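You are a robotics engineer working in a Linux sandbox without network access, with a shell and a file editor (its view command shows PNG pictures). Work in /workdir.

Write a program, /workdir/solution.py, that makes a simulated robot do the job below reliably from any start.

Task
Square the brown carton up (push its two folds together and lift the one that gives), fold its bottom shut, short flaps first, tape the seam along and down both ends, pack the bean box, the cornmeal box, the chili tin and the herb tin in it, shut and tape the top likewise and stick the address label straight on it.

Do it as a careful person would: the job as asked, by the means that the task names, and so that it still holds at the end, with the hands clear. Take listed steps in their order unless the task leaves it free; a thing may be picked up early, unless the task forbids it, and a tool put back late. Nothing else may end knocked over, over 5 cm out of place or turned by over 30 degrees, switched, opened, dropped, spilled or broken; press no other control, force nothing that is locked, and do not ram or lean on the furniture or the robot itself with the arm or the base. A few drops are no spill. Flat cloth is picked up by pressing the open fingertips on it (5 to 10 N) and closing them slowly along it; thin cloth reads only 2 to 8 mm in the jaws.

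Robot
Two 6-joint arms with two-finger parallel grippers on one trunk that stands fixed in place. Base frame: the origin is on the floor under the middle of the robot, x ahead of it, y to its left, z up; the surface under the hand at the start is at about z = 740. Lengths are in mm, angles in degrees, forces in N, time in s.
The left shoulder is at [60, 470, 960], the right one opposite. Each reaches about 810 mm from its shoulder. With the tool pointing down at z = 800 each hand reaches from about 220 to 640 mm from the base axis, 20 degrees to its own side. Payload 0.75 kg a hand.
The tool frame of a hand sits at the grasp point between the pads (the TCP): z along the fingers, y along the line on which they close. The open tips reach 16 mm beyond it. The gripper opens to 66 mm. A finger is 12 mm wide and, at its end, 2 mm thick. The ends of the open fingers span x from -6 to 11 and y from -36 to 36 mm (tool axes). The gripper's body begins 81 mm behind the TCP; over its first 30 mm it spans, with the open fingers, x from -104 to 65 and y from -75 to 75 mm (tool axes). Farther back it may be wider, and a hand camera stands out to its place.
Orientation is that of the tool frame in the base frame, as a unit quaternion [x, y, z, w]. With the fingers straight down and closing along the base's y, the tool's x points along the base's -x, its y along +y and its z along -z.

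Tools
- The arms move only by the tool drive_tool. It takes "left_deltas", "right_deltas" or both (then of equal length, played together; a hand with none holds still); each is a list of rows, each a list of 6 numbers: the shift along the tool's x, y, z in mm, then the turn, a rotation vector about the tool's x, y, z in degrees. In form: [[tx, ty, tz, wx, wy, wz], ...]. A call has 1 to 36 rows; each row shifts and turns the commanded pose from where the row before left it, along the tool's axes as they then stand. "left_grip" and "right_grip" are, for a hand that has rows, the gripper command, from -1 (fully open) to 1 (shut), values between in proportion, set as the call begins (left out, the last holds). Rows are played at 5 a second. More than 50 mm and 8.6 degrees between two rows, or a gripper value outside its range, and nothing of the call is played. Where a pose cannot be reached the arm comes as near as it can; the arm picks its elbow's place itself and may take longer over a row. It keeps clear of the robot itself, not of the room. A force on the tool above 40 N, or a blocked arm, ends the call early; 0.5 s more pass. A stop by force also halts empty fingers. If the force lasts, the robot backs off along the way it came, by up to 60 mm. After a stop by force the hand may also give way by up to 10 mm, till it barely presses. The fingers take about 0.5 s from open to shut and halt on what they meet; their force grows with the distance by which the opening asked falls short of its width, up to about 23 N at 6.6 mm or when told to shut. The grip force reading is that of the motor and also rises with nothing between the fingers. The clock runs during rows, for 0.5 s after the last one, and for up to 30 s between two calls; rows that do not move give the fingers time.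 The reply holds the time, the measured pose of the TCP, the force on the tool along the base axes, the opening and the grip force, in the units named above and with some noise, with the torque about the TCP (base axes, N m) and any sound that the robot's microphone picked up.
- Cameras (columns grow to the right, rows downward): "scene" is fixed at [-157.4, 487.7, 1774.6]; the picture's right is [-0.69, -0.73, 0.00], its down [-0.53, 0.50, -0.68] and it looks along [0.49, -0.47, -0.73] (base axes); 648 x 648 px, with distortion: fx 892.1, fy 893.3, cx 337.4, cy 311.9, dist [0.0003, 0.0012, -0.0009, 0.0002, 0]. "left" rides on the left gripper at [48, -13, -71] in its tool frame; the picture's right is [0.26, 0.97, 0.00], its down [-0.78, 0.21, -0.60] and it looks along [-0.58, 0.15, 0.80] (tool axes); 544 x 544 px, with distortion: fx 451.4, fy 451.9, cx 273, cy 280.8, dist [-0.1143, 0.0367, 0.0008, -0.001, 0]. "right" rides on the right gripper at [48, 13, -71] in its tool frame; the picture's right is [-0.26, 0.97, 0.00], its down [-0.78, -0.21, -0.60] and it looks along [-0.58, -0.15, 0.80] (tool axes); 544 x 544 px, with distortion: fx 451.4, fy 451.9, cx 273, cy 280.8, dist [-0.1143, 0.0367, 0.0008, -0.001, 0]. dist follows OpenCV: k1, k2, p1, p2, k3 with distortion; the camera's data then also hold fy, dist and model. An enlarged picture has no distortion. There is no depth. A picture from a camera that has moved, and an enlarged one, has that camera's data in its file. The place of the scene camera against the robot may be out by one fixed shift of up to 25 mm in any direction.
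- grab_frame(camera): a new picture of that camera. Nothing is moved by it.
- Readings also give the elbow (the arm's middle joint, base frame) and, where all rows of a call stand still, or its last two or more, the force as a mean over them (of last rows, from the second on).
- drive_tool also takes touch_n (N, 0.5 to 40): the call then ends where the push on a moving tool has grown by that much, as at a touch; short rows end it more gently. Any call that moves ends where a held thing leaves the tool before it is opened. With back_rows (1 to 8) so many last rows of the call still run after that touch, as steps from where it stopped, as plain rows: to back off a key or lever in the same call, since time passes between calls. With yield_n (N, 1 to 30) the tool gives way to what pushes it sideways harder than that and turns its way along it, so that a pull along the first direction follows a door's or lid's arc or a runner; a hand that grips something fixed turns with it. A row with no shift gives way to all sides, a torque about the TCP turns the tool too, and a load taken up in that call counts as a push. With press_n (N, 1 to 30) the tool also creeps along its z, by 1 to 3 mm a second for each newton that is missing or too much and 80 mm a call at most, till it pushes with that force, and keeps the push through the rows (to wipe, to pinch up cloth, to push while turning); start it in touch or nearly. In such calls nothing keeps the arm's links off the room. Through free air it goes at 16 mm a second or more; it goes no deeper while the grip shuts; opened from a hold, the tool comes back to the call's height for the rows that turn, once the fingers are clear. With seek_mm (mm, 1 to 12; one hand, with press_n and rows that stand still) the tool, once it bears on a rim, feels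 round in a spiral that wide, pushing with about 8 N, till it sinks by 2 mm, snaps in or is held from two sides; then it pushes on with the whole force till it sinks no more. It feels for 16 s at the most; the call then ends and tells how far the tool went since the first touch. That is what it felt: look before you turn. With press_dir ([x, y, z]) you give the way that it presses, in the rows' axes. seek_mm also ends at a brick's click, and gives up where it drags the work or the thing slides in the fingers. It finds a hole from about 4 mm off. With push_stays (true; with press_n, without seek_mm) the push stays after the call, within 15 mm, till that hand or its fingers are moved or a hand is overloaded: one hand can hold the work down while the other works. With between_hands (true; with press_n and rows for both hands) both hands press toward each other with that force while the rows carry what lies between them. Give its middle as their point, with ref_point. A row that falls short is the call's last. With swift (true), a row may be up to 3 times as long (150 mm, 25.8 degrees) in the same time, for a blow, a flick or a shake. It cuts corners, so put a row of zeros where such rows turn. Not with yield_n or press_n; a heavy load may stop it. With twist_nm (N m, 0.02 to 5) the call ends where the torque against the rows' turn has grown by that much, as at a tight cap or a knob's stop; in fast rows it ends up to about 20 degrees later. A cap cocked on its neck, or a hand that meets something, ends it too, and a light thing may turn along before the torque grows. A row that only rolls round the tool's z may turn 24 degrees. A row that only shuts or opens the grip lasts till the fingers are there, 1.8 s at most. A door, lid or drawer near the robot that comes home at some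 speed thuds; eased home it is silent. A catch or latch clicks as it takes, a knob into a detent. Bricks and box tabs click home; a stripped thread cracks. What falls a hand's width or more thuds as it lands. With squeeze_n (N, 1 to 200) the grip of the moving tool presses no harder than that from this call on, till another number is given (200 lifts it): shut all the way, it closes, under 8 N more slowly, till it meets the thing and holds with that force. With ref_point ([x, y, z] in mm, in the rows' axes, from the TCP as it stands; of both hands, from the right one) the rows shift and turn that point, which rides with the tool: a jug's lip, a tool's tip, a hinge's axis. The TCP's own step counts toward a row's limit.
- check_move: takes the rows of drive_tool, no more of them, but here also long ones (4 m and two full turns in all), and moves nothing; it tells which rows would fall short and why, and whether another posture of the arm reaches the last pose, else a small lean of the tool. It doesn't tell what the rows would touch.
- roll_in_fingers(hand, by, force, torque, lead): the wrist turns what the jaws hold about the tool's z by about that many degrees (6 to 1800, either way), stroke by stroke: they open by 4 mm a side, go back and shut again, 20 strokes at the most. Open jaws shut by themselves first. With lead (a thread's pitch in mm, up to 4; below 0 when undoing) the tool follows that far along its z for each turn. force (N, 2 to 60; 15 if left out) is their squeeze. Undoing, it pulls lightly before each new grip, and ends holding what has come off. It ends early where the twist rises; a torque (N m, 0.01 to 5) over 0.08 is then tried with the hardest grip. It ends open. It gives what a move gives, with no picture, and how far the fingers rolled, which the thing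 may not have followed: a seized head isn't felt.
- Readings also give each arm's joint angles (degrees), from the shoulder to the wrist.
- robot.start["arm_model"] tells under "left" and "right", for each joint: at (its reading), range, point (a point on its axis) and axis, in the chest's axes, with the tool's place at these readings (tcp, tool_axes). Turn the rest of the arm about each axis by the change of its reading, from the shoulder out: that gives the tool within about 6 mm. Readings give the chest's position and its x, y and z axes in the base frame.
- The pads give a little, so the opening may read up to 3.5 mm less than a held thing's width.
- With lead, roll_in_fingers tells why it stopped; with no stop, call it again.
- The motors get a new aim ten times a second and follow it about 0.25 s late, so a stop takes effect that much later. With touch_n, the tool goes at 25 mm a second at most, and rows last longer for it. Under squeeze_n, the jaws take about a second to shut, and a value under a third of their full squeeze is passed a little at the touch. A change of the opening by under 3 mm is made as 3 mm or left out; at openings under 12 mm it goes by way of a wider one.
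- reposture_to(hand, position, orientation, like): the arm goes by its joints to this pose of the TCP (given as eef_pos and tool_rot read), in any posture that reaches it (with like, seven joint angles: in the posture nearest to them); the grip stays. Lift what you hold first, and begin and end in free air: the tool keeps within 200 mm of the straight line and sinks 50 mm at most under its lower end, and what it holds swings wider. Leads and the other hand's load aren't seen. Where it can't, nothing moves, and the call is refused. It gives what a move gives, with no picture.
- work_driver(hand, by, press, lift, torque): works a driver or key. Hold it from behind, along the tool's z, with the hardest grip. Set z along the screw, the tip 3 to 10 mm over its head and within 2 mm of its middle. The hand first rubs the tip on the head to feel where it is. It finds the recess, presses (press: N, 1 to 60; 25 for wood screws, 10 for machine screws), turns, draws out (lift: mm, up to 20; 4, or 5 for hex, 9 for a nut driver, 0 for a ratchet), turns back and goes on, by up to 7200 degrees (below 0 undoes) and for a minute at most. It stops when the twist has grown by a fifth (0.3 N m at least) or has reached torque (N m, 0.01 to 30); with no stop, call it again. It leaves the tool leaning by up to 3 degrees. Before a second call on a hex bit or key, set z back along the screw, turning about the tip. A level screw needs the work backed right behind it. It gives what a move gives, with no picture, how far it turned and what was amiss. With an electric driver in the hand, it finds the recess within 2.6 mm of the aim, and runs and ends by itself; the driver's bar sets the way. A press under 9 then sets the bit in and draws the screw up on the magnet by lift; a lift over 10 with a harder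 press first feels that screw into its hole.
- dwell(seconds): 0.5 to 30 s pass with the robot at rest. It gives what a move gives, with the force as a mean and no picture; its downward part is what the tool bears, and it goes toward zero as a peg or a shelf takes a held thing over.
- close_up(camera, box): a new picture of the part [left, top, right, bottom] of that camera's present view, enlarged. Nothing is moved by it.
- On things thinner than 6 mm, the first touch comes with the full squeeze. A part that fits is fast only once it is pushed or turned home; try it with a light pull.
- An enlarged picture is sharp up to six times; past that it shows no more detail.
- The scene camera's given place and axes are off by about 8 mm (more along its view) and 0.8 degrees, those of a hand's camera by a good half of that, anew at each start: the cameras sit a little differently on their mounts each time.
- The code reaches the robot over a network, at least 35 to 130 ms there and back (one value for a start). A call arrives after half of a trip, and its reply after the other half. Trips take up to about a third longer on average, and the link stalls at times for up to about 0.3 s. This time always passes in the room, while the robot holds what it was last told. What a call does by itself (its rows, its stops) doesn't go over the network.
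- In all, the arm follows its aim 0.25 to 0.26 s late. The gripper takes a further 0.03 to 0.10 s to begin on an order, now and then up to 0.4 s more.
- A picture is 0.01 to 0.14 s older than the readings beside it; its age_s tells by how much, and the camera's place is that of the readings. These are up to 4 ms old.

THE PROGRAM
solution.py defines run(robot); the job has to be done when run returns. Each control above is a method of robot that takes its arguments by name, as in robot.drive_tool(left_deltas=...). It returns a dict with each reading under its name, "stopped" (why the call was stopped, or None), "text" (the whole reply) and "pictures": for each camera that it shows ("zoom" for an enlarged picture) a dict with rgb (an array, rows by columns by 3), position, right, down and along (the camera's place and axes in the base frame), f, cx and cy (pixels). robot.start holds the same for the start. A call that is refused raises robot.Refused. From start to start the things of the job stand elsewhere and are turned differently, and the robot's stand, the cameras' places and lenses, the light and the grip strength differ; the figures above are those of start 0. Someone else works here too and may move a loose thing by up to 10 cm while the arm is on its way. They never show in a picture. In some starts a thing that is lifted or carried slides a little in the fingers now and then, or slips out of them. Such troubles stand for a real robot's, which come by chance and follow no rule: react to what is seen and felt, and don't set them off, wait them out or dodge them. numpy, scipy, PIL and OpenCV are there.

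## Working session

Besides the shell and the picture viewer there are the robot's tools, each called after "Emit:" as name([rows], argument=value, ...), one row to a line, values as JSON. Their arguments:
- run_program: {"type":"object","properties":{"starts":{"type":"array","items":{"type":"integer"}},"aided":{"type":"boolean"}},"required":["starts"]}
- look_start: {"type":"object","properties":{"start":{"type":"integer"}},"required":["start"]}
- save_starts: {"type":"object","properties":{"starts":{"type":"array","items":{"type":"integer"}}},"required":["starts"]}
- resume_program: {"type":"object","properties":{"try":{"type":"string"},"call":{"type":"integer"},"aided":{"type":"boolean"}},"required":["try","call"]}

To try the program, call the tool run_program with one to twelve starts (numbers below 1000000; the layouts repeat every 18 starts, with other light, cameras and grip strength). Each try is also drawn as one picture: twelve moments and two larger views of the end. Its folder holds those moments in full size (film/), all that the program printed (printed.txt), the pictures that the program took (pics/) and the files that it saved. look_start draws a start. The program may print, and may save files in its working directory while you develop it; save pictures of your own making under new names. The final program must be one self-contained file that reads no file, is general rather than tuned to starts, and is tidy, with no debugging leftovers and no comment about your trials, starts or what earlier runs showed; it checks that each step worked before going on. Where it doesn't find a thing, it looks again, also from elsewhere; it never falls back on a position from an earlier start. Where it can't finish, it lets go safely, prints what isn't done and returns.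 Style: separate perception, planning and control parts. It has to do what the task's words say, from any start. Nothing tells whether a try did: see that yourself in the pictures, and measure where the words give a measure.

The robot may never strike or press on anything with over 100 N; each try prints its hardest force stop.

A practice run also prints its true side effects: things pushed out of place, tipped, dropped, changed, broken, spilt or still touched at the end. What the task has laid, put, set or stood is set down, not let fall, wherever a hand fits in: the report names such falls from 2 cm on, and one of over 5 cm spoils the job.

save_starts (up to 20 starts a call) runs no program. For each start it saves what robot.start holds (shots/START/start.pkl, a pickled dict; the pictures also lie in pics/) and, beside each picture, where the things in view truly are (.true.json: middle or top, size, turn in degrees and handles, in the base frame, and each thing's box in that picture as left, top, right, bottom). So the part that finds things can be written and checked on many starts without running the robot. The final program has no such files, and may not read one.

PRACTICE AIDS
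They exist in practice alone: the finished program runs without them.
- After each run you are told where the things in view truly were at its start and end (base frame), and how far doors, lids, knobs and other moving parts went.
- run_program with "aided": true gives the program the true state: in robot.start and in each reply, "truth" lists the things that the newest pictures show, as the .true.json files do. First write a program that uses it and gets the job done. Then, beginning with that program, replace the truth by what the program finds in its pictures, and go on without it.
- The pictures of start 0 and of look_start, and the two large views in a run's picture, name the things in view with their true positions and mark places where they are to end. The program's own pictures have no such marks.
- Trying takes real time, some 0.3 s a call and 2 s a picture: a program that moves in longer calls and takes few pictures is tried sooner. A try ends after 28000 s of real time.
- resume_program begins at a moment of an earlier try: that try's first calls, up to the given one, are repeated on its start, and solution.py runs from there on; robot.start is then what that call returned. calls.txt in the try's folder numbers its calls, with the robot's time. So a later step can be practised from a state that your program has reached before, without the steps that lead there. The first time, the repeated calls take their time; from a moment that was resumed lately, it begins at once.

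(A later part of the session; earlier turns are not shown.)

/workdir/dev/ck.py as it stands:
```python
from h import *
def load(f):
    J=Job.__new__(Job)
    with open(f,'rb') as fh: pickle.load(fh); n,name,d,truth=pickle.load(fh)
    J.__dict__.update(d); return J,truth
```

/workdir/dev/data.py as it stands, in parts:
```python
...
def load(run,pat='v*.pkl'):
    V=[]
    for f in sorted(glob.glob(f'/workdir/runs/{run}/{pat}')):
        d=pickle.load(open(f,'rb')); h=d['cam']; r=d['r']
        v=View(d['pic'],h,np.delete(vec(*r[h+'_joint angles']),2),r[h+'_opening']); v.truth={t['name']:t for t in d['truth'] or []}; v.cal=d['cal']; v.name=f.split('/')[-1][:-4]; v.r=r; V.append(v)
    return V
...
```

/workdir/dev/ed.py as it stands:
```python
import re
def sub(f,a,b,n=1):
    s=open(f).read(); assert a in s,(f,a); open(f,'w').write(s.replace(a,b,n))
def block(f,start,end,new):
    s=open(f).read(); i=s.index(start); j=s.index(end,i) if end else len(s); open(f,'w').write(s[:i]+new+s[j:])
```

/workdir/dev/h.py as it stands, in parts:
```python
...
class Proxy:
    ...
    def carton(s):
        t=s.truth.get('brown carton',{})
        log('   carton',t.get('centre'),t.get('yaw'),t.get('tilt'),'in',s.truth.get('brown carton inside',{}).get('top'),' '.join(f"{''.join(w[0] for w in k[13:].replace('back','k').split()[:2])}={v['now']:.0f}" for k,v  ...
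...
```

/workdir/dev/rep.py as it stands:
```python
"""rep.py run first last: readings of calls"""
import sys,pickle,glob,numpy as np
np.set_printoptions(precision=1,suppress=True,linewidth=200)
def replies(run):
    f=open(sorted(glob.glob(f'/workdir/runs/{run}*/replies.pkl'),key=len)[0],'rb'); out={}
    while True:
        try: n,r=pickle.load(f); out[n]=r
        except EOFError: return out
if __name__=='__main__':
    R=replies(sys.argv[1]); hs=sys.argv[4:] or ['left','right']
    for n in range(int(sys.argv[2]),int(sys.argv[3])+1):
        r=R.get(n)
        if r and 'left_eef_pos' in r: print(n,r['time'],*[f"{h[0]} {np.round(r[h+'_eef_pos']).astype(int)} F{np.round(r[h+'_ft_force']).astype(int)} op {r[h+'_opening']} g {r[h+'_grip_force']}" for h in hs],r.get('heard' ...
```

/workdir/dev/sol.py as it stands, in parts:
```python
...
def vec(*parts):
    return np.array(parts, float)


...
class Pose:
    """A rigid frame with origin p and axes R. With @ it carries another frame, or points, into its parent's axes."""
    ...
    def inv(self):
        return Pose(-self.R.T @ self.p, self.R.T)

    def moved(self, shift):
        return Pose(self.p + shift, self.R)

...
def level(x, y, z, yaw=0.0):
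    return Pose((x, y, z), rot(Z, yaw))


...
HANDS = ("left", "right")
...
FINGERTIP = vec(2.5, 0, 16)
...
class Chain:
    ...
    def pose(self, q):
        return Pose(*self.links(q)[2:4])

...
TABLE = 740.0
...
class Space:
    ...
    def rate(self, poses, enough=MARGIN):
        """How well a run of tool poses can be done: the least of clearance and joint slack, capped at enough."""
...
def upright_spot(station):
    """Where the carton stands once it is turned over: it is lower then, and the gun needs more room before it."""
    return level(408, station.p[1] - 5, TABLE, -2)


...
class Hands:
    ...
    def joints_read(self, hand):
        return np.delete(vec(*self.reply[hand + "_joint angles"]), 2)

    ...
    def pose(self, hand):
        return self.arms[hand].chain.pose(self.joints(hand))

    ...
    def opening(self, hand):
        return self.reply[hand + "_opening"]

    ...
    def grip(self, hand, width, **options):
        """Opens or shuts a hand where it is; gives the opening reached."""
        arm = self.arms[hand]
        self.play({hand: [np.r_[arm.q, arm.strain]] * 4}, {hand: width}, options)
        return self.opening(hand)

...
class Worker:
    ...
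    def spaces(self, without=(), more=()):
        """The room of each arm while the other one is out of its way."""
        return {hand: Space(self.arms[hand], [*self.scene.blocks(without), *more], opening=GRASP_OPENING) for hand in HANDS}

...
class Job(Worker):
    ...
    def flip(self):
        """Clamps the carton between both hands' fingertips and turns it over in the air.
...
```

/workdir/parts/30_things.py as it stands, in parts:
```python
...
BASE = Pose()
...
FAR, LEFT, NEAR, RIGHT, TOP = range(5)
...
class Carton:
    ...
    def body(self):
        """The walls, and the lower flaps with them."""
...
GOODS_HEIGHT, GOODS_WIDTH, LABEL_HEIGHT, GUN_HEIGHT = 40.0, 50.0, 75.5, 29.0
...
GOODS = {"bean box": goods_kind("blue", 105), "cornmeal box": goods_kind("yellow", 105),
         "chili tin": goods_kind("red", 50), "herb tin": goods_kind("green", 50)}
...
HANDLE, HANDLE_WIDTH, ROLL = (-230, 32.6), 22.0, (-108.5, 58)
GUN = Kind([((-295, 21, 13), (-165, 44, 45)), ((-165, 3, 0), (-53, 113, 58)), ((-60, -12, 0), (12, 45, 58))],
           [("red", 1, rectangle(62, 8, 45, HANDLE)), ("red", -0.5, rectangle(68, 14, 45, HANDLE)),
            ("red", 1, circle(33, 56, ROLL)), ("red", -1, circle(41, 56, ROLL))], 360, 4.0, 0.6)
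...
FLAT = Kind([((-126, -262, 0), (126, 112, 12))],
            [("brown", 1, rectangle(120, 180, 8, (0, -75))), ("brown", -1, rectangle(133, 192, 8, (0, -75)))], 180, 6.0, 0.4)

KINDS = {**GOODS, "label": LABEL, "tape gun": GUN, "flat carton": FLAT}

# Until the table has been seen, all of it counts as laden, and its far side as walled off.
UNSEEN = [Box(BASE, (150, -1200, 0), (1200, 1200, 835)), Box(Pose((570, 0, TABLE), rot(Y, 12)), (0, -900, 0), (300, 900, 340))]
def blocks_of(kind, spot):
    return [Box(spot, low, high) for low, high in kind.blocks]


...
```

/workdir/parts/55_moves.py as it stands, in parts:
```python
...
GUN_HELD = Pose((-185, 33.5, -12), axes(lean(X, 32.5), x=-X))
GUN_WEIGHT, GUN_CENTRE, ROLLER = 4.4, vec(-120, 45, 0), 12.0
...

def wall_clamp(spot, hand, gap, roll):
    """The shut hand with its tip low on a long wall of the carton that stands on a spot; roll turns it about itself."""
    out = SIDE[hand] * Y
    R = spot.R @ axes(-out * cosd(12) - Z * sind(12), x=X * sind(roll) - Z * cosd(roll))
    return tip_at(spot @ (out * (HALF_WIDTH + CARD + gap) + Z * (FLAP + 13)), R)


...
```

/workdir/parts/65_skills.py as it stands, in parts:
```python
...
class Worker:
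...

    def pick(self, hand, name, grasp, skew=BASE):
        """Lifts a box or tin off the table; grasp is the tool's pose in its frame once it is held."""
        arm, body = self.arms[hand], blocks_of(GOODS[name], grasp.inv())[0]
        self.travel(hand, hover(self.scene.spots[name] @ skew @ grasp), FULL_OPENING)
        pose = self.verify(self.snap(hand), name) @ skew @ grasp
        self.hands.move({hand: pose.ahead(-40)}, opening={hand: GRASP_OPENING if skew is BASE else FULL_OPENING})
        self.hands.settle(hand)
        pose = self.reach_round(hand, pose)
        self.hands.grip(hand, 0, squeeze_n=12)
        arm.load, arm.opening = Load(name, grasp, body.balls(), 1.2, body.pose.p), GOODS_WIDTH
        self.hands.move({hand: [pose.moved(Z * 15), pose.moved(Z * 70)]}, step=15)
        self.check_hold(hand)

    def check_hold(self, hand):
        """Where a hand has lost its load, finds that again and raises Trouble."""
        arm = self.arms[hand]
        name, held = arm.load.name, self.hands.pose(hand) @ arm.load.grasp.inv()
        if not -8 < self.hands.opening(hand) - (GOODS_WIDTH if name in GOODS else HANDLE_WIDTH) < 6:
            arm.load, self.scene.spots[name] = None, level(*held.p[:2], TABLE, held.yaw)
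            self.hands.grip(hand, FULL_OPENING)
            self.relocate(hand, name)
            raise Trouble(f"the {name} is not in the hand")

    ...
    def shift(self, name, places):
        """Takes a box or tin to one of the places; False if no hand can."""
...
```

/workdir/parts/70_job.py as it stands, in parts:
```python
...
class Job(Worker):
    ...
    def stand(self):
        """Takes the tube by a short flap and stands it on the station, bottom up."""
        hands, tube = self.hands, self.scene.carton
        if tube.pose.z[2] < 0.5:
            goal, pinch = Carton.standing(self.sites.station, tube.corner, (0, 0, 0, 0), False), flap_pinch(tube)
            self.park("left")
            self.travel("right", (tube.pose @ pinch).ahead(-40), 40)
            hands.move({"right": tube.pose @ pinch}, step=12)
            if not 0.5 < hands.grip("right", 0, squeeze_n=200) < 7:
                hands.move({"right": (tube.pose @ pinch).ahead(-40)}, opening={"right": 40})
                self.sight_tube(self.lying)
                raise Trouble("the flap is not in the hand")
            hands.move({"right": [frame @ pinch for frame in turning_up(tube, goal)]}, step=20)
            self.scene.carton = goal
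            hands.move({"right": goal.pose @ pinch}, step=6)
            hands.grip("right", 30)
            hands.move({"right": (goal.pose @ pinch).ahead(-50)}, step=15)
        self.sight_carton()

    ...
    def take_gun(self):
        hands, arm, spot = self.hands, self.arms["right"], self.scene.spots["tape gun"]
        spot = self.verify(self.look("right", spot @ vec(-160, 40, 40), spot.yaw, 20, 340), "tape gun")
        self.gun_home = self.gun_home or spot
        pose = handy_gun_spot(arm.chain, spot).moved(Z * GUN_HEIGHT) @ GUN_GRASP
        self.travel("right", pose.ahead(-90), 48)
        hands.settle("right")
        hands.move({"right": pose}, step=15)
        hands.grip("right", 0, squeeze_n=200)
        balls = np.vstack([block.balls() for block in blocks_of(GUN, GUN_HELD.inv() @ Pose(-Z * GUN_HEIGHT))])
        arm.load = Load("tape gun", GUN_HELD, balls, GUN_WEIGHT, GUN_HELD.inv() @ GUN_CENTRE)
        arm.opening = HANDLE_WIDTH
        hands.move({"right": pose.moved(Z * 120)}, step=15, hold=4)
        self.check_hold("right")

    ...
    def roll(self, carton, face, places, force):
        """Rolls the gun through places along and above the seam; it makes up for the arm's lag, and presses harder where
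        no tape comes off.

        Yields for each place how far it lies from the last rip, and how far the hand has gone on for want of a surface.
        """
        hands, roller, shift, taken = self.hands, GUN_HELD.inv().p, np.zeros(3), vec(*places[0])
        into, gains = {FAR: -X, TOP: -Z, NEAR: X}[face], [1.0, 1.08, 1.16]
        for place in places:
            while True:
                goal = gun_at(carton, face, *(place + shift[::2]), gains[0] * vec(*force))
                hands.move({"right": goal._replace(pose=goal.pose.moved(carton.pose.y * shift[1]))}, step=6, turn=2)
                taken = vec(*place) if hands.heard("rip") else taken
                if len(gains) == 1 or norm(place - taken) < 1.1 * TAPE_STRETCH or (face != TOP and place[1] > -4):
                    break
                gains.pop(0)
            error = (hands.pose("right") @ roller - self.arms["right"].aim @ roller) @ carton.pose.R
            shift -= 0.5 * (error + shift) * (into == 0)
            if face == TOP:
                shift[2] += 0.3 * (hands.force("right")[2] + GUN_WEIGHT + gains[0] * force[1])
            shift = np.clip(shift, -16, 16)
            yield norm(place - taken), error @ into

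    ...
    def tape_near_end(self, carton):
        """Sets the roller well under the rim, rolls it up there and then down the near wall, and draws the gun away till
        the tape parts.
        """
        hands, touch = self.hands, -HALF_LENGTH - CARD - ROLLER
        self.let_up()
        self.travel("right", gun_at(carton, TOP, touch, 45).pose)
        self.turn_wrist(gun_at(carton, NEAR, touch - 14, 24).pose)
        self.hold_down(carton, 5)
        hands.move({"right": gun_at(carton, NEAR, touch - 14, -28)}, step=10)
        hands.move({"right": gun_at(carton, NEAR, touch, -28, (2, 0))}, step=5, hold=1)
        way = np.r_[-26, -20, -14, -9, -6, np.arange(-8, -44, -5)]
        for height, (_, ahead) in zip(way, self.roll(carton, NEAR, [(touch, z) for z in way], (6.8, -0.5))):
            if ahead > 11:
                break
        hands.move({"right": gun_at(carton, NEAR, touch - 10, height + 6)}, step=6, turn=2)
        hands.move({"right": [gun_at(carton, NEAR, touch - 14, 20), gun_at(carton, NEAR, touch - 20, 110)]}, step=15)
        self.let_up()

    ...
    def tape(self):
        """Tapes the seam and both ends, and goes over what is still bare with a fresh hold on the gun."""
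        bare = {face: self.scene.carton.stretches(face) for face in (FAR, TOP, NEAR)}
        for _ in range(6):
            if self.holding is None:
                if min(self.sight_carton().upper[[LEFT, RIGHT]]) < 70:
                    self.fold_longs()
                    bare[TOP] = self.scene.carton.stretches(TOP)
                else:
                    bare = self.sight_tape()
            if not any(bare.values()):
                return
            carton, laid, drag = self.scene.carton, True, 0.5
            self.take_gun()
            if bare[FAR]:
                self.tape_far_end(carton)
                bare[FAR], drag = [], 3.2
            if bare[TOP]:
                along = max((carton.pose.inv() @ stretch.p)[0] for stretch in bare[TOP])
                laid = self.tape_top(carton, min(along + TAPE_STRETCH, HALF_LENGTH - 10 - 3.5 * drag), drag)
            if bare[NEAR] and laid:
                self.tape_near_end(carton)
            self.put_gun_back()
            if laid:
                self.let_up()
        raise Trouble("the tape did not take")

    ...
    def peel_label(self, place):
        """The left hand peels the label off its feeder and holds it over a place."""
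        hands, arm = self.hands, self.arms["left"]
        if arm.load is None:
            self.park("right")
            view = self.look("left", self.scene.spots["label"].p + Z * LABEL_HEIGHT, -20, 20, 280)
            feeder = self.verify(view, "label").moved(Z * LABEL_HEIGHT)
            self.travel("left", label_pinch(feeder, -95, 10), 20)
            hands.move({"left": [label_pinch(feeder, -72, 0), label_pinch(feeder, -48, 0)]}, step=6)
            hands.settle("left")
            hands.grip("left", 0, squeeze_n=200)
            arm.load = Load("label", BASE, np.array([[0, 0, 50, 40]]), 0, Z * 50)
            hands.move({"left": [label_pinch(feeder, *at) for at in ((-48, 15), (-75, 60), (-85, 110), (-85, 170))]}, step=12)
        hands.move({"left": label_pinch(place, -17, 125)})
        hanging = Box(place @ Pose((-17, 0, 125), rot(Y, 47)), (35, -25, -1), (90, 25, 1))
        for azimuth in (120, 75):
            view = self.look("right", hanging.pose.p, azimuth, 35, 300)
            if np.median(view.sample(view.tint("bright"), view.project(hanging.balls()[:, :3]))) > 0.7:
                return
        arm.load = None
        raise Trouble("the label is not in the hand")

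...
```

```bash
cd /workdir; ./py - <<'EOF'
from ed import *
f='parts/70_job.py'
sub(f,'''        hands.grip("right", 0, squeeze_n=200)
        balls = np.vstack([block.balls() for block in blocks_of(GUN, GUN_HELD.inv() @ Pose(-Z * GUN_HEIGHT))])
        arm.load = Load("tape gun", GUN_HELD, balls, GUN_WEIGHT, GUN_HELD.inv() @ GUN_CENTRE)
        arm.opening = HANDLE_WIDTH
''','''        balls = np.vstack([block.balls() for block in blocks_of(GUN, GUN_HELD.inv() @ Pose(-Z * GUN_HEIGHT))])
        self.grasp("right", Load("tape gun", GUN_HELD, balls, GUN_WEIGHT, GUN_HELD.inv() @ GUN_CENTRE), 7, 200)
''')
sub(f,'''            if face == TOP:
                shift[2] +=''','''            if face == TOP:
                shift[2] +=''')
sub(f,'''@ carton.pose.R
            shift -= 0.5''','''@ carton.pose.R
            if face == NEAR:
                error[2] -= gun_droop(hands.opening("right"))
            shift -= 0.5''')
sub(f,"way = np.r_[-26, -20, -14, -9, -6, np.arange(-8, -44, -5)]","way = np.r_[-26, -20, -14, -9, -5, -3, np.arange(-8, -44, -5)]")
sub(f,'''            if bare[TOP]:
                along = max((carton.pose.inv() @ stretch.p)[0] for stretch in bare[TOP])
''','''            if bare[TOP] or bare[NEAR]:
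                along = max([-50] + [(carton.pose.inv() @ stretch.p)[0] for stretch in bare[TOP]])
''')
sub(f,'''        """Tapes the seam and both ends, and goes over what is still bare with a fresh hold on the gun."""''','''        """Tapes the seam and both ends, and goes over what is still bare with a fresh hold on the gun.

        The near end is always come to along the top, on which the gun rights itself in the fingers.
        """''')
sub('parts/55_moves.py','''def wall_clamp''','''def gun_droop(opening):
    """How much lower than planned the roller lies on the near wall: a handle that rocks farther pries the fingers open."""
    return 5 * np.clip(opening - HANDLE_WIDTH - 0.9, 0, 2)


def wall_clamp''')
f='parts/65_skills.py'
sub(f,'''        self.hands.grip(hand, 0, squeeze_n=12)
        arm.load, arm.opening = Load(name, grasp, body.balls(), 1.2, body.pose.p), GOODS_WIDTH
''','''        self.grasp(hand, Load(name, grasp, body.balls(), 1.2, body.pose.p), 12)
''')
sub(f,'''        arm, body = self.arms[hand], blocks_of(GOODS[name], grasp.inv())[0]
''','''        body = blocks_of(GOODS[name], grasp.inv())[0]
''')
sub(f,'''    def pick(self''','''    def grasp(self, hand, load, *forces):
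        """Shuts a hand on a thing with one force after the other. It counts as held even if that is cut short."""
        try:
            for force in forces:
                self.hands.grip(hand, 0, squeeze_n=force)
        finally:
            self.arms[hand].load, self.arms[hand].opening = load, WIDTHS[load.name]

    def pick(self''')
sub(f,"(GOODS_WIDTH if name in GOODS else HANDLE_WIDTH)","WIDTHS[name]")
sub('parts/30_things.py','''"flat carton": FLAT}
''','''"flat carton": FLAT}
WIDTHS = {**dict.fromkeys(GOODS, GOODS_WIDTH), "label": 0, "tape gun": HANDLE_WIDTH}
''')
sub('parts/70_job.py','''            hands.grip("left", 0, squeeze_n=200)
            arm.load = Load("label", BASE, np.array([[0, 0, 50, 40]]), 0, Z * 50)
''','''            self.grasp("left", Load("label", BASE, np.array([[0, 0, 50, 40]]), 0, Z * 50), 200)
''')
EOF
./build; ./py dev/rep.py 104_start32 352 372 | cut -c1-150; sed -n '/before 07flip/,/before 08/p' runs/104_start32/log.txt | cut -c1-190; sed -n '/before 01make/,$p' runs/104_start24/log.txt | cut -c1-150 | head -20; sed -n '/before 09/,$p' runs/104_start24/log.txt | cut -c1-150 | head
```

```text
352 652.6 l [374  -6 835] F[0 1 4] op 0.0 g 0.0 r [ 183 -246 1032] F[1 1 1] op 66.0 g 0.0  
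353 659.4 l [375  -5 835] F[0 0 6] op 0.0 g 0.1 r [ 373 -280  829] F[-3  0  2] op 0.0 g 25.9  
354 660.6 l [376 -38 834] F[-3  3  2] op 0.0 g 0.1 r [ 373 -248  829] F[-3 -1  1] op 0.0 g 25.8  
355 661.5 l [376 -38 830] F[-4  2  3] op 0.0 g 0.0 r [ 373 -248  828] F[0 0 2] op 0.0 g 25.5  
356 662.5 l [376 -38 828] F[ 0  1 -1] op 0.0 g 0.0 r [ 371 -250  827] F[1 1 2] op 0.0 g 25.9  
357 663.5 l [377 -39 831] F[ 0  1 -2] op 0.0 g 0.1 r [ 372 -250  828] F[ 2  0 -3] op 0.0 g 26.4  
358 664.5 l [375 -37 828] F[ 2 -3 -3] op 0.0 g 0.0 r [ 370 -249  827] F[ 3  0 -3] op 0.0 g 25.5  
359 666.2 l [384 -52 834] F[-4 11  4] op 0.0 g 0.5 r [ 377 -237  828] F[-1 -8  1] op 0.0 g 25.8  
360 674.1 l [414 -60 941] F[-4  9  0] op 0.0 g 0.1 r [ 397 -246  933] F[-3 -6  0] op 0.0 g 26.0  
361 679.1 l [423 -65 892] F[-4  7  1] op 0.0 g 0.0 r [ 403 -250  887] F[-2 -4  0] op 0.0 g 25.6  
362 680.5 l [425 -67 871] F[-18  24  25] op 0.0 g 0.0 r [ 403 -250  842] F[-3 -2  2] op 0.0 g 25.6  
363 681.5 l [424 -68 872] F[-4  2  4] op 0.0 g 0.1 r [ 402 -249  836] F[ 1  0 -2] op 0.0 g 25.7  stopped in row 2 (left hand): the force on the tool p
365 683.5 l [424 -68 872] F[-2  2  1] op 0.0 g 0.0 r [ 400 -318  859] F[ 1  0 -3] op 0.0 g 25.8  
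366 685.9 l [426 -20 949] F[ 4 -3 -2] op 0.0 g 0.1 r [ 400 -318  860] F[ 1  0 -2] op 0.0 g 25.9  
367 686.8 l [426 -20 948] F[0 0 1] op 0.0 g 0.1 r [ 400 -318  860] F[ 0  0 -1] op 0.0 g 25.7  
368 688.4 l [288  67 995] F[ 3 -2 -1] op 66.0 g 0.1 r [ 400 -318  860] F[ 1  1 -2] op 0.0 g 25.9  
370 689.3 l [288  68 994] F[ 3 -2 -2] op 66.0 g 0.0 r [ 399 -318  855] F[-2  0  2] op 0.0 g 25.4  
371 696.6 l [287  68 994] F[ 3 -1  0] op 66.0 g 0.0 r [ 450 -188 1075] F[ 0  1 -2] op 66.0 g 0.0  
== CK 351 before 07flip t=645.4
  STOP 363 stopped in row 2 (left hand): the force on the tool passed its limit at 42 N (the readings are from after the stop); the commanded pose is now the measured one
  RETRY 363 stopped in row 2 (left hand): the force on the tool passed its limit at 42 N (the readings are from after the stop); the commanded pose is now the measured one ['flip:2093', 'mov
   carton [415.0, -78.0, 812.0] -3.0 97 in [410.0, -149.0, 759.0] kb=90 kt=-0 kw=92 fb=90 ft=0 lb=90 lt=0 lw=88 rb=90 rt=0 rw=88
   est [ 408.  -160.   842.8] yaw -2.0 corner 91.8 [0. 0. 0. 0.]
   fit [ 413.6 -161.    -2.9   92.9   -0.3    0.1   -0.     0.1] +- [0.7 0.6 0.3 0.5 0.8 0.8 0.9 0.6] 0.87
   carton [415.0, -86.0, 792.0] -3.0 90 in [411.0, -162.0, 748.0] kb=90 kt=-0 kw=92 fb=90 ft=0 lb=90 lt=-0 lw=88 rb=90 rt=0 rw=88
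   est [ 413.6 -161.   842.8] yaw -2.9 corner 92.9 [-0.3  0.1 -0.   0.1]
== CK 374 before 08spread t=698.0
== CK 66 before 01make_room t=139.6
   find blue [293.2  27.5 740. ] 0.5 score 1.39
   find blue [329.1 106.3 740. ] 0.5 score 1.31
   find blue [329.8 106.3 740. ] 0.5 score 1.29
  RETRY 79 the bean box is not in the hand ['make_room:1703', '<genexpr>:1703', 'bring:1612', 'shift:1603', 'pick:1574', 'check_hold:1584']
   find yellow [432.5   3.2 740. ] 0.5 score 1.33
  STOP 87 stopped in row 8 (left hand): the held thing left the tool; the commanded pose is now the measured one
  RETRY 87 stopped in row 8 (left hand): the held thing left the tool; the commanded pose is now the measured one ['make_room:1703', '<genexpr>:1703',
   find yellow [579.4 110.4 740. ] -6.7 score 0.7
   find yellow [553.  112.2 740. ] -6.7 score 0.56
  RETRY 94 the cornmeal box is not in the hand ['recover:1673', 'free_hands:1666', 'check_hold:1584']
   carton [348.0, -165.0, 742.0] -91.0 0 in [304.0, -164.0, 818.0] kb=0 kt=0 kw=178 fb=0 ft=0 lb=0 lt=0 lw=2 rb=-0 rt=-0 rw=2
   est [ 348.4 -164.8  740. ] -91.8
== CK 96 before 02square t=197.2
   find brown [ 348.4 -167.2  740. ] -0.9 score 0.48
   fit [ 349.  -165.    -1.7] +- [0.5 0.5 0.2] 0.73
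   fit [ 347.4 -207.9   -0.5   91.9] +- [0.5 0.7 0.3 0.5] 0.82
   carton [347.0, -208.0, 742.0] -90.0 0 in [302.0, -207.0, 818.0] kb=0 kt=0 kw=88 fb=0 ft=0 lb=-0 lt=-0 lw=92 rb=-0 rt=-0 rw=92
   est [ 297.  -205.   818.5] yaw 89.5 corner 91.9 [0. 0. 0. 0.]
== CK 118 before 03stand t=250.4
== CK 383 before 09pack_all t=728.1
   find blue [329.8 103.8 740. ] 0.4 score 1.38
   find blue [330.   89.3 740. ] -0.5 score 1.26
   find red [452.5 148.2 740. ] 0.0 score 1.26
  RETRY 430 the cornmeal box cannot be brought to the right hand ['pack_all:2159', 'pack:2142', 'fetch:2138']
   carton [416.0, -90.0, 792.0] -4.0 90 in [411.0, -166.0, 748.0] kb=90 kt=-30 kw=92 fb=90 ft=-27 lb=90 lt=-0 lw=88 rb=90 rt=-0 rw=88
   est [ 413.6 -167.1  842.8] yaw -4.1 corner 92.8 [  0.7 -30.4  -1.  -30.4]
   fit [ 414.1 -167.4   -4.1   92.8    1.   -26.8   -2.4  -30. ] +- [0.6 0.5 0.3 0.6 0.8 0.8 1.3 0.8] 0.84
  RETRY 435 the cornmeal box cannot be brought to the right hand ['pack_all:2159', 'pack:2142', 'fetch:2138']
   carton [416.0, -90.0, 792.0] -4.0 90 in [411.0, -166.0, 748.0] kb=90 kt=-30 kw=92 fb=90 ft=-27 lb=90 lt=-0 lw=88 rb=90 rt=-0 rw=88
```

```bash
cd /workdir; cat > dev/t_at.py <<'EOF'
"""pictures near a robot time: t_at.py run t0 t1"""
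import glob,pickle,sys
for f in sorted(glob.glob(f'/workdir/runs/{sys.argv[1]}/v*.pkl')):
    d=pickle.load(open(f,'rb'))
    if float(sys.argv[2])<=d['r']['time']<=float(sys.argv[3]): print(f.split('/')[-1][:-4],d['r']['time'],[(x['name'][:8],x.get('centre'),x.get('yaw'),x.get('tilt')) for x in d['truth'] or [] if len(sys.argv)>4 and any(n in x['name'] for n in sys.argv[4:])])
EOF
./py dev/t_at.py 104_start32 680 700; ./py dev/t_at.py 104_start24 165 200 cornm feeder; ./py dev/rep.py 104_start24 83 93 left | cut -c1-110; ls runs/104_start32/v*_s.jpg | tail -22 | xargs -n1 basename | tr '\n' ' '
```

```text
v074_left 688.4 []
v075_right 696.6 []
v034_left 169.8 [('cornmeal', [432.0, 4.0, 760.0], 0.0, 0), ('label fe', [580.0, 125.0, 777.0], -112.0, 0)]
v035_left 183.6 [('cornmeal', [553.0, 132.0, 836.0], -7.0, 0), ('label fe', [580.0, 125.0, 777.0], -112.0, 0)]
v036_left 193.6 [('cornmeal', [553.0, 132.0, 836.0], -7.0, 0), ('label fe', [580.0, 125.0, 777.0], -112.0, 0)]
83 172.0 l [417   5 813] F[0 0 1] op 61.6 g 0.0  
84 173.3 l [426   6 774] F[-4  5  2] op 61.6 g 0.1  
85 175.3 l [428   5 775] F[ 0 -2  4] op 49.0 g 10.6  
86 176.9 l [426   8 835] F[ 1  0 -4] op 49.0 g 10.7  
87 180.3 l [ 539  174 1031] F[-2  1 -1] op 11.0 g 0.1 thud stopped in row 8 (left hand): the held thing left t
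88 181.7 l [ 540  175 1033] F[ 1 -1 -1] op 65.7 g 0.1  
89 182.6 l [ 540  174 1033] F[ 1 -2  0] op 65.7 g 0.0  
90 183.6 l [ 505  217 1081] F[ 3 -4  2] op 65.7 g 0.0  
92 191.8 l [ 580  179 1082] F[-4  2 -2] op 65.7 g 0.1  
93 193.6 l [ 593  178 1086] F[-8  3 -3] op 65.7 g 0.1  
v063_s.jpg v064_s.jpg v065_s.jpg v072_s.jpg v073_s.jpg v076_s.jpg v079_s.jpg v083_s.jpg v096_s.jpg v101_s.jpg v104_s.jpg v109_s.jpg v111_s.jpg v112_s.jpg v113_s.jpg v114_s.jpg v115_s.jpg v116_s.jpg v117_s.jpg v124_s.jpg v128_s.jpg v129_s.jpg 
```

```bash
cd /workdir; R=104_start32 N=1 ./last 3 500 v072_s.jpg v073_s.jpg ../104_start24/v036_left.jpg; grep -n "def gripper_balls" -A22 parts/20_arm.py; ./py - <<'EOF'
import ck
J,t=ck.load('/workdir/runs/104_start32/ck_0351_07flip.pkl')
for k,v in J.scene.spots.items(): print(k,v.p,round(v.yaw))
print(J.sites.station.p,J.sites.station.yaw,J.scene.carton.pose.p)
from sol import *
sp=J.spaces(['carton'])['left']; last=upright_spot(J.sites.station)
for d in (50,15,0): print(d,sp.rate([wall_clamp(last.moved(Z*d),'left',-8,270)]))
for k in t: 
    if any(n in k for n in ('feeder','label','box','tin')): print(k,t[k].get('centre'),t[k].get('yaw'),t[k].get('size'))
EOF
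```

```text
/workdir/runs/104_start32
real time 1282 cpu 49
97:def gripper_balls(hand, opening):
98-    """Rows of centre and radius, in tool axes, that cover the gripper."""
99-    finger = [(2.5 + side * x, y, z, radius) for side in (-1, 1) for x, y, z, radius in
100-              ((3, 2, 12, 4), (5, 3, 3, 6), (7, 5, -9, 8), (10, 8, -24, 10), (13, 11, -42, 13), (8, 10, -61, 13))]
101-    balls = [(x, side * (y + opening / 2), z, radius) for x, y, z, radius in finger for side in (-1, 1)]
102-    balls += [(0, y, -81, 17) for y in np.linspace(-60, 60, 7)]
103-    balls += [(48, -13 * SIDE[hand], -80, 19), (30, -8 * SIDE[hand], -92, 18), (-82, 0, -117, 28), (-48, 0, -125, 20),
104-              (-5, 0, -112, 33), (-5, 0, -148, 35)]
105-    return np.array(balls, float)
106-
107-
108-def camera_mount(hand):
109-    """The nominal frame of a hand's camera in tool axes."""
110-    side = SIDE[hand]
111-    return Pose((48, -13 * side, -71), axes((-0.58, 0.15 * side, 0.80), x=(0.26 * side, 0.97, 0)))
bean box [530. 170. 740.] 0
cornmeal box [540. 260. 740.] 0
chili tin [360. 120. 740.] 0
herb tin [510. 350. 740.] 0
label [502.1  44.3 740. ] 0
tape gun [ 539.2 -676.   740. ] 6
[ 380. -155.  740.] -2.0 [ 381.8 -145.   916.5]
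50 20.34722146004129
15 11.950701493005727
0 11.390404441757045
bean box [530.0, 171.0, 760.0] 0.0 [105.0, 50.0, 40.0]
cornmeal box [542.0, 260.0, 760.0] 0.0 [105.0, 50.0, 40.0]
chili tin [364.0, 120.0, 760.0] 23.0 [50.0, 50.0, 40.0]
herb tin [516.0, 350.0, 760.0] -19.0 [50.0, 50.0, 40.0]
address label [502.0, 42.0, 815.0] -90.0 [76.0, 114.0, 0.0]
label feeder [528.0, 42.0, 777.0] -90.0 [120.0, 118.0, 75.0]
lunch tin [270.0, 770.0, 760.0] -90.0 [131.0, 91.0, 40.0]
```

View /workdir/pics/a.jpg

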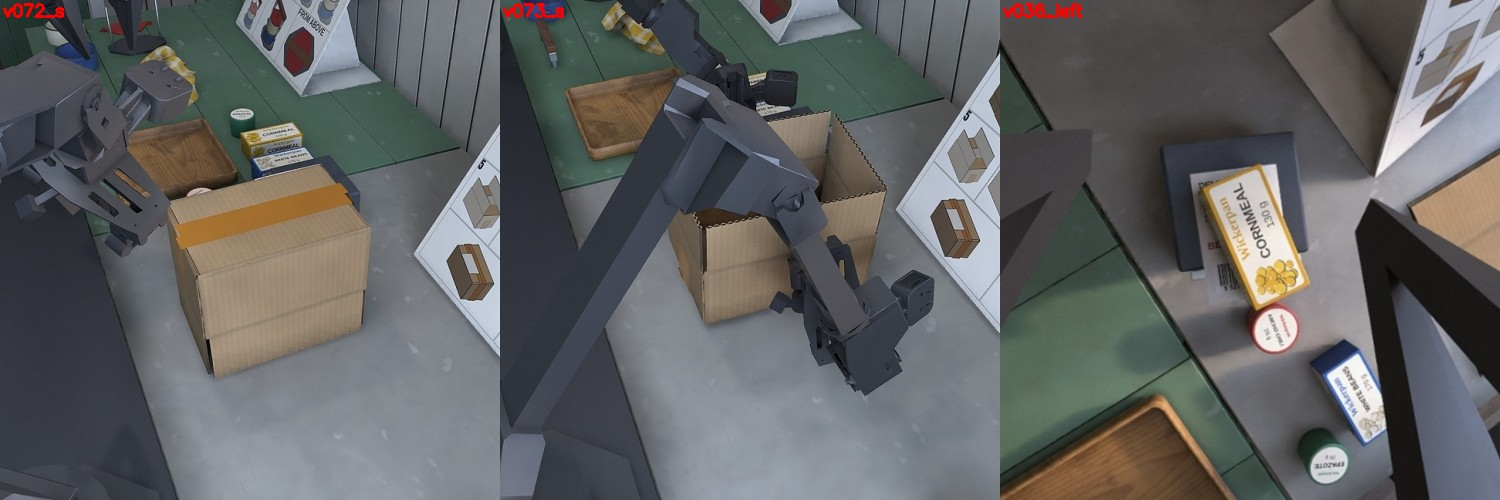

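```bash
cd /workdir; cat > dev/t_flip.py <<'EOF'
from rep import *
from sol import *
import ck,glob,os
for f in sorted(glob.glob(f'/workdir/runs/{sys.argv[1]}_start*/ck_*flip.pkl')):
    run=f.split('/')[3]; R=replies(run); J,tr=ck.load(f); A=J.hands.arms; n0=int(f.split('ck_')[1][:4]); out=[]
    first=level(*J.scene.carton.pose.p[:2],TABLE,J.scene.carton.pose.yaw); last=upright_spot(J.sites.station)
    ns=[n for n in range(n0+1,n0+20) if 'left_eef_pos' in R.get(n,{})]
    k=next(i for i,n in enumerate(ns) if i>2 and R[n]['time']-R[ns[i-1]]['time']>7 and R[n]['left_eef_pos'][2]>900)
    for n,sp in ((ns[k-1],first),(ns[k+1],last),(ns[k+2],last),(ns[k+3],last)):
        r=R[n]; out.append(' '.join(str((sp.inv()@(A[h].chain.pose(np.delete(vec(*r[h+'_joint angles']),2)+A[h].offsets)@FINGERTIP)).round().astype(int)) for h in HANDS))
    print(run[4:],' | '.join(out))
EOF
./py dev/t_flip.py 104
```

```text
start20 [10 79 89] [  8 -78  89] | [ 11  81 147] [  6 -77 148] | [ 10  80 102] [  6 -78 104] | [12 79 89] [  6 -79  86]
start24 [11 79 92] [  9 -79  90] | [ 13  81 147] [  6 -77 149] | [ 12  81 103] [  4 -77 102] | [11 80 87] [  5 -78  86]
start27 [ 6 77 89] [  5 -76  88] | [  8  78 147] [  5 -76 148] | [  8  79 103] [  5 -76 104] | [ 8 78 87] [  4 -76  88]
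start28 [12 79 92] [  8 -79  90] | [ 13  80 150] [  5 -78 150] | [ 11  80 106] [  5 -78 105] | [12 80 87] [  5 -78  87]
start32 [ 8 77 91] [  6 -78  88] | [ 10  79 149] [  4 -76 149] | [ 11  77 128] [  5 -76 103] | [ 12  77 131] [  4 -76  97]
start33 [ 9 77 91] [  7 -78  90] | [ 10  79 150] [  5 -76 150] | [ 12  79 105] [  4 -76 105] | [11 79 87] [  5 -76  87]
start34 [10 78 90] [  7 -79  91] | [ 13  81 146] [  6 -78 149] | [ 14  80 102] [  7 -78 104] | [14 79 88] [  6 -79  87]
```

```bash
cd /workdir; sed -n 1,75p parts/45_finding.py; sed -n 1,37p parts/65_skills.py; grep -h "left the tool\|not in the hand" runs/09[6-9]_start*/log.txt runs/10[0-4]_start*/log.txt | grep RETRY | grep -o "the [a-z]* [a-z]* is not in the hand \['[a-z_]*" | sort | uniq -c
```

```text
# ======================================================================================================================
# Perception: finding the things
# ======================================================================================================================

def plan_picture(views, tint, grid):
    """The mean of a tint over the views that see each point of a level grid; near and steep views count most."""
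    total, weights = np.zeros(grid.shape[:2]), np.full(grid.shape[:2], 1e-12)
    for view in views:
        pixels, reach = view.project(grid), view.pose.p - grid
        weight = (view.sample(view.open, pixels) > 0.99) * (reach[..., 2] / np.sum(reach ** 2, -1)) ** 2
        total += weight * view.sample(view.tint(tint), pixels)
        weights += weight
    return (total / weights).astype(np.float32)


def slide(views, marks, about, span, turns, cell):
    """Slides a pattern of marks over the plan near a level frame; gives the frame where it fits best and its score."""
    size = int(max(norm(points[:, :2]).max() for _, _, points in marks) / cell) + 1
    ticks = cell * np.arange(-size - int(span / cell), size + int(span / cell) + 1)
    grid = about.p + np.stack(np.meshgrid(ticks, ticks, [0], indexing="ij"), -1)[:, :, 0]
    layers = {(tint, points[0, 2]) for tint, _, points in marks}
    plans = {(tint, z): cv2.GaussianBlur(plan_picture(views, tint, grid + Z * z), (0, 0), 0.7) for tint, z in layers}
    best = -np.inf, about
    for turn in turns:
        kernels = {layer: np.zeros((2 * size + 1,) * 2, np.float32) for layer in layers}
        for tint, weight, points in marks:
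            cells = np.round(points @ rot(Z, about.yaw + turn).T / cell).astype(int) + size
            np.add.at(kernels[tint, points[0, 2]], (cells[:, 0], cells[:, 1]), weight / len(points))
        scores = sum(cv2.filter2D(plans[layer], -1, kernels[layer]) for layer in layers)[size:-size, size:-size]
        i, j = np.unravel_index(scores.argmax(), scores.shape)
        if scores[i, j] > best[0]:
            best = float(scores[i, j]), level(*grid[size + i, size + j], about.yaw + turn)
    return best[::-1]


def find(views, kind, about, span, swing=180):
    """Where a thing of a kind stands within span of a level frame; None if it is not seen there."""
    reach = max(norm(points[:, :2]).max() for _, _, points in kind.marks)
    swing, step = min(swing, kind.period / 2), np.degrees(kind.cell / reach)
    spot, _ = slide(views, kind.marks, about, span, np.arange(-swing, swing + step, 1.5 * step), kind.cell)
    turns = np.linspace(-1, 1, 13) * step if kind.period else [0]
    spot, score = slide(views, kind.marks, spot, 1.5 * kind.cell, turns, max(0.7, kind.cell / 5))
    return spot if score > kind.least else None


def bare_places(views, flat):
    """Points of the table, 10 mm apart, that were seen and have no wooden tray near them; flat is the carton's spot."""
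    grid = np.stack(np.meshgrid(np.arange(240, 700, 10), np.arange(-200, 520, 10), [TABLE + 10], indexing="ij"), -1)[:, :, 0]
    seen = np.any([view.sees(grid) for view in views], 0)
    brown = plan_picture(views, "brown", grid) * (blocks_of(FLAT, flat)[0].distance(grid) > 10)
    wooden = ndimage.binary_opening(ndimage.uniform_filter(brown, 3) > 0.3, np.ones((7, 7)))
    return grid[seen & ~ndimage.binary_dilation(wooden, iterations=2)][:, :2]


def outline(view, solids):
    """Points on the outer outline of convex solids, as mixes of their corners, with their pixels and outward normals."""
    mask, pixels, first, rows = np.zeros((view.size,) * 2, np.float32), view.project(np.vstack(solids)), 0, []
    for corners in solids:
        view.fill(mask, corners)
        ring = first + cv2.convexHull(pixels[first:first + len(corners)].astype(np.float32), returnPoints=False)[:, 0]
        for a, b in zip(ring, np.roll(ring, -1)):
            count = int(min(norm(pixels[b] - pixels[a]), 900) / 9 + 0.5)
            rows += [(a, b, (k + 0.5) / count) for k in range(count)]
        first += len(corners)
    a, b, share = np.reshape(rows, (-1, 3)).T
    a, b, corner = a.astype(int), b.astype(int), np.eye(first)
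    mix = corner[a] * (1 - share[:, None]) + corner[b] * share[:, None]
    places, normals = view.project(mix @ np.vstack(solids)), unit((pixels[b] - pixels[a])[:, ::-1] * (1, -1))
    keep = np.ones(len(places), bool)
    for out in (-5, 2, 6):
        probe = places + out * normals
        keep &= (view.sample(view.open, probe) > 0.99) & ((view.sample(mask, probe) < 0.5) | (out < 0))
    return mix[keep], places[keep], normals[keep]


# ======================================================================================================================
# Skills: perception, planning and control joined
# ======================================================================================================================

PARKED = vec(-10, -20, 120, 0, 60, 0)
OVERVIEWS = {"left": [(27, 8, 84, -20, 104, -48), (33, 16, 75, 14, 110, 20), (28, 42, 31, 26, 106, 81),
                      (46, 40, 36, 25, 109, 69), (42, 41, 37, 25, 86, 86)],
             "right": [(-37, 15, 73, 2, 113, -23), (-6, 16, 75, -3, 114, -22), (18, 21, 68, 8, 115, 5),
                       (56, 35, 45, -24, 110, -85)]}
# Postures that differ in every joint while the camera stays on the table.
CALIBRATION_POSTURES = {
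    "left": [(-6, 32, 86, 66, 98, 57), (45, 45, 30, 27, 69, 43), (21, 38, 63, 47, 76, 130), (31, -26, 157, 131, 28, 24),
             (28, 40, 31, 4, 116, -94), (93, 36, 74, -66, 94, -107), (74, 50, 55, -91, 48, -119),
             (91, -2, 123, -70, 53, -147), (78, 62, 38, -75, 84, -18), (54, 24, 105, 165, 15, -103)],
    "right": [(27, 47, 65, 67, 76, 55), (39, 46, 30, 28, 103, 19), (75, 54, 48, -52, 101, 59), (76, 7, 148, -91, 80, 23),
              (66, 58, 43, -76, 107, -62), (74, 15, 128, -100, 54, -158), (87, 48, 47, -57, 79, -160),
              (-30, 10, 127, 66, 63, -116), (-17, 19, 125, 79, 72, -83), (17, -25, 136, 86, 20, 47)]}
# Where each kind of thing is sought: the middle of a square and half its side.
SEARCH = {**dict.fromkeys(GOODS, (level(450, 100, TABLE), 330)), "label": (level(500, 120, TABLE), 220),
          "tape gun": (level(540, -580, TABLE), 240), "flat carton": (level(400, -160, TABLE), 250)}


class Worker:
    """Moves about the scene, looks at it and carries small things."""

    def __init__(self, robot):
        self.hands, self.scene = Hands(robot), Scene()
        self.arms = self.hands.arms
        self.casts = dict.fromkeys(HANDS, np.zeros(2))

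    def space(self, hand, without=(), opening=None):
        return Space(self.arms[hand], self.scene.blocks(without), self.arms[OTHER[hand]], opening)

    def spaces(self, without=(), more=()):
        """The room of each arm while the other one is out of its way."""
        return {hand: Space(self.arms[hand], [*self.scene.blocks(without), *more], opening=GRASP_OPENING) for hand in HANDS}

      2 the bean box is not in the hand ['make_room
      1 the bean box is not in the hand ['pack_all
      1 the chili tin is not in the hand ['pack_all
      1 the chili tin is not in the hand ['recover
      4 the cornmeal box is not in the hand ['make_room
      7 the cornmeal box is not in the hand ['recover
      1 the herb tin is not in the hand ['make_room
      1 the herb tin is not in the hand ['pack_all
      2 the tape gun is not in the hand ['recover
```

```bash
cd /workdir; cat > dev/t_slip.py <<'EOF'
from rep import *
import glob,os
for d in sorted(glob.glob('/workdir/runs/09[3-9]_start*')+glob.glob('/workdir/runs/1*_start*')):
    run=os.path.basename(d)
    if run[:3]<sys.argv[1] or not os.path.exists(d+'/replies.pkl'): continue
    try: R=replies(run+'/../'+run)
    except Exception: continue
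    ns=[n for n in sorted(R) if 'left_opening' in R[n]]
    for h in ('left','right'):
        t0=None
        for a,b in zip(ns,ns[1:]):
            ra,rb=R[a],R[b]; oa,ob=ra[h+'_opening'],rb[h+'_opening']
            if oa>ob+5 and 15<ob<54 and rb[h+'_grip_force']>5: t0=rb['time']; p0=np.array(rb[h+'_eef_pos'])
            if t0 and 15<oa<54 and ra[h+'_grip_force']>5 and (ob<oa-4 or 'left the tool' in (rb.get('stopped') or '') and h in rb['stopped']):
                print(run,b,h[0],round(oa),'after %.1f..%.1f'%(ra['time']-t0,rb['time']-t0),(np.array(rb[h+'_eef_pos'])-p0).round(),'STOP' if rb.get('stopped') else ''); t0=None
EOF
./py dev/t_slip.py 093
```

```text
098_start4 623 r 36 after -2.3..0.0 [0. 0. 0.] 
099_start10 243 r 22 after 0.0..3.3 [ 12.   1. 128.] STOP
099_start12 90 l 50 after 0.0..1.8 [-1.  5. 49.] 
099_start12 103 l 42 after 0.0..2.4 [-2.  7. 53.] 
099_start3 74 l 49 after 0.0..2.4 [-1. -1. 70.] STOP
101_start13 81 l 49 after 0.0..1.7 [-1. -0. 60.] STOP
101_start13 92 l 49 after 0.0..3.3 [ 1. -3. 71.] STOP
101_start3 437 l 49 after 1.6..3.6 [-90. -63.  65.] STOP
101_start3 475 r 49 after 0.0..2.6 [-0. -1. 67.] STOP
101_start4 268 r 27 after 25.8..27.0 [ 95. 417. 348.] 
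101_start4 815 r 26 after 26.8..28.0 [139. 423. 270.] 
101_start4 849 r 22 after 0.0..2.2 [-4.  1. 81.] STOP
104_start24 87 l 49 after 1.6..5.0 [111. 169. 256.] STOP
104_start24 208 r 26 after 28.1..31.3 [209. 388. 387.] 
104_start28 78 l 49 after 5.1..6.8 [122. 242.  20.] STOP
104_start30 91 l 49 after 0.0..2.1 [-2.  1. 63.] STOP
104_start35 90 l 49 after 0.0..1.9 [ 1. -2. 72.] STOP
104_start35 952 r 22 after 3.4..7.0 [-25. 367. 392.] STOP
```

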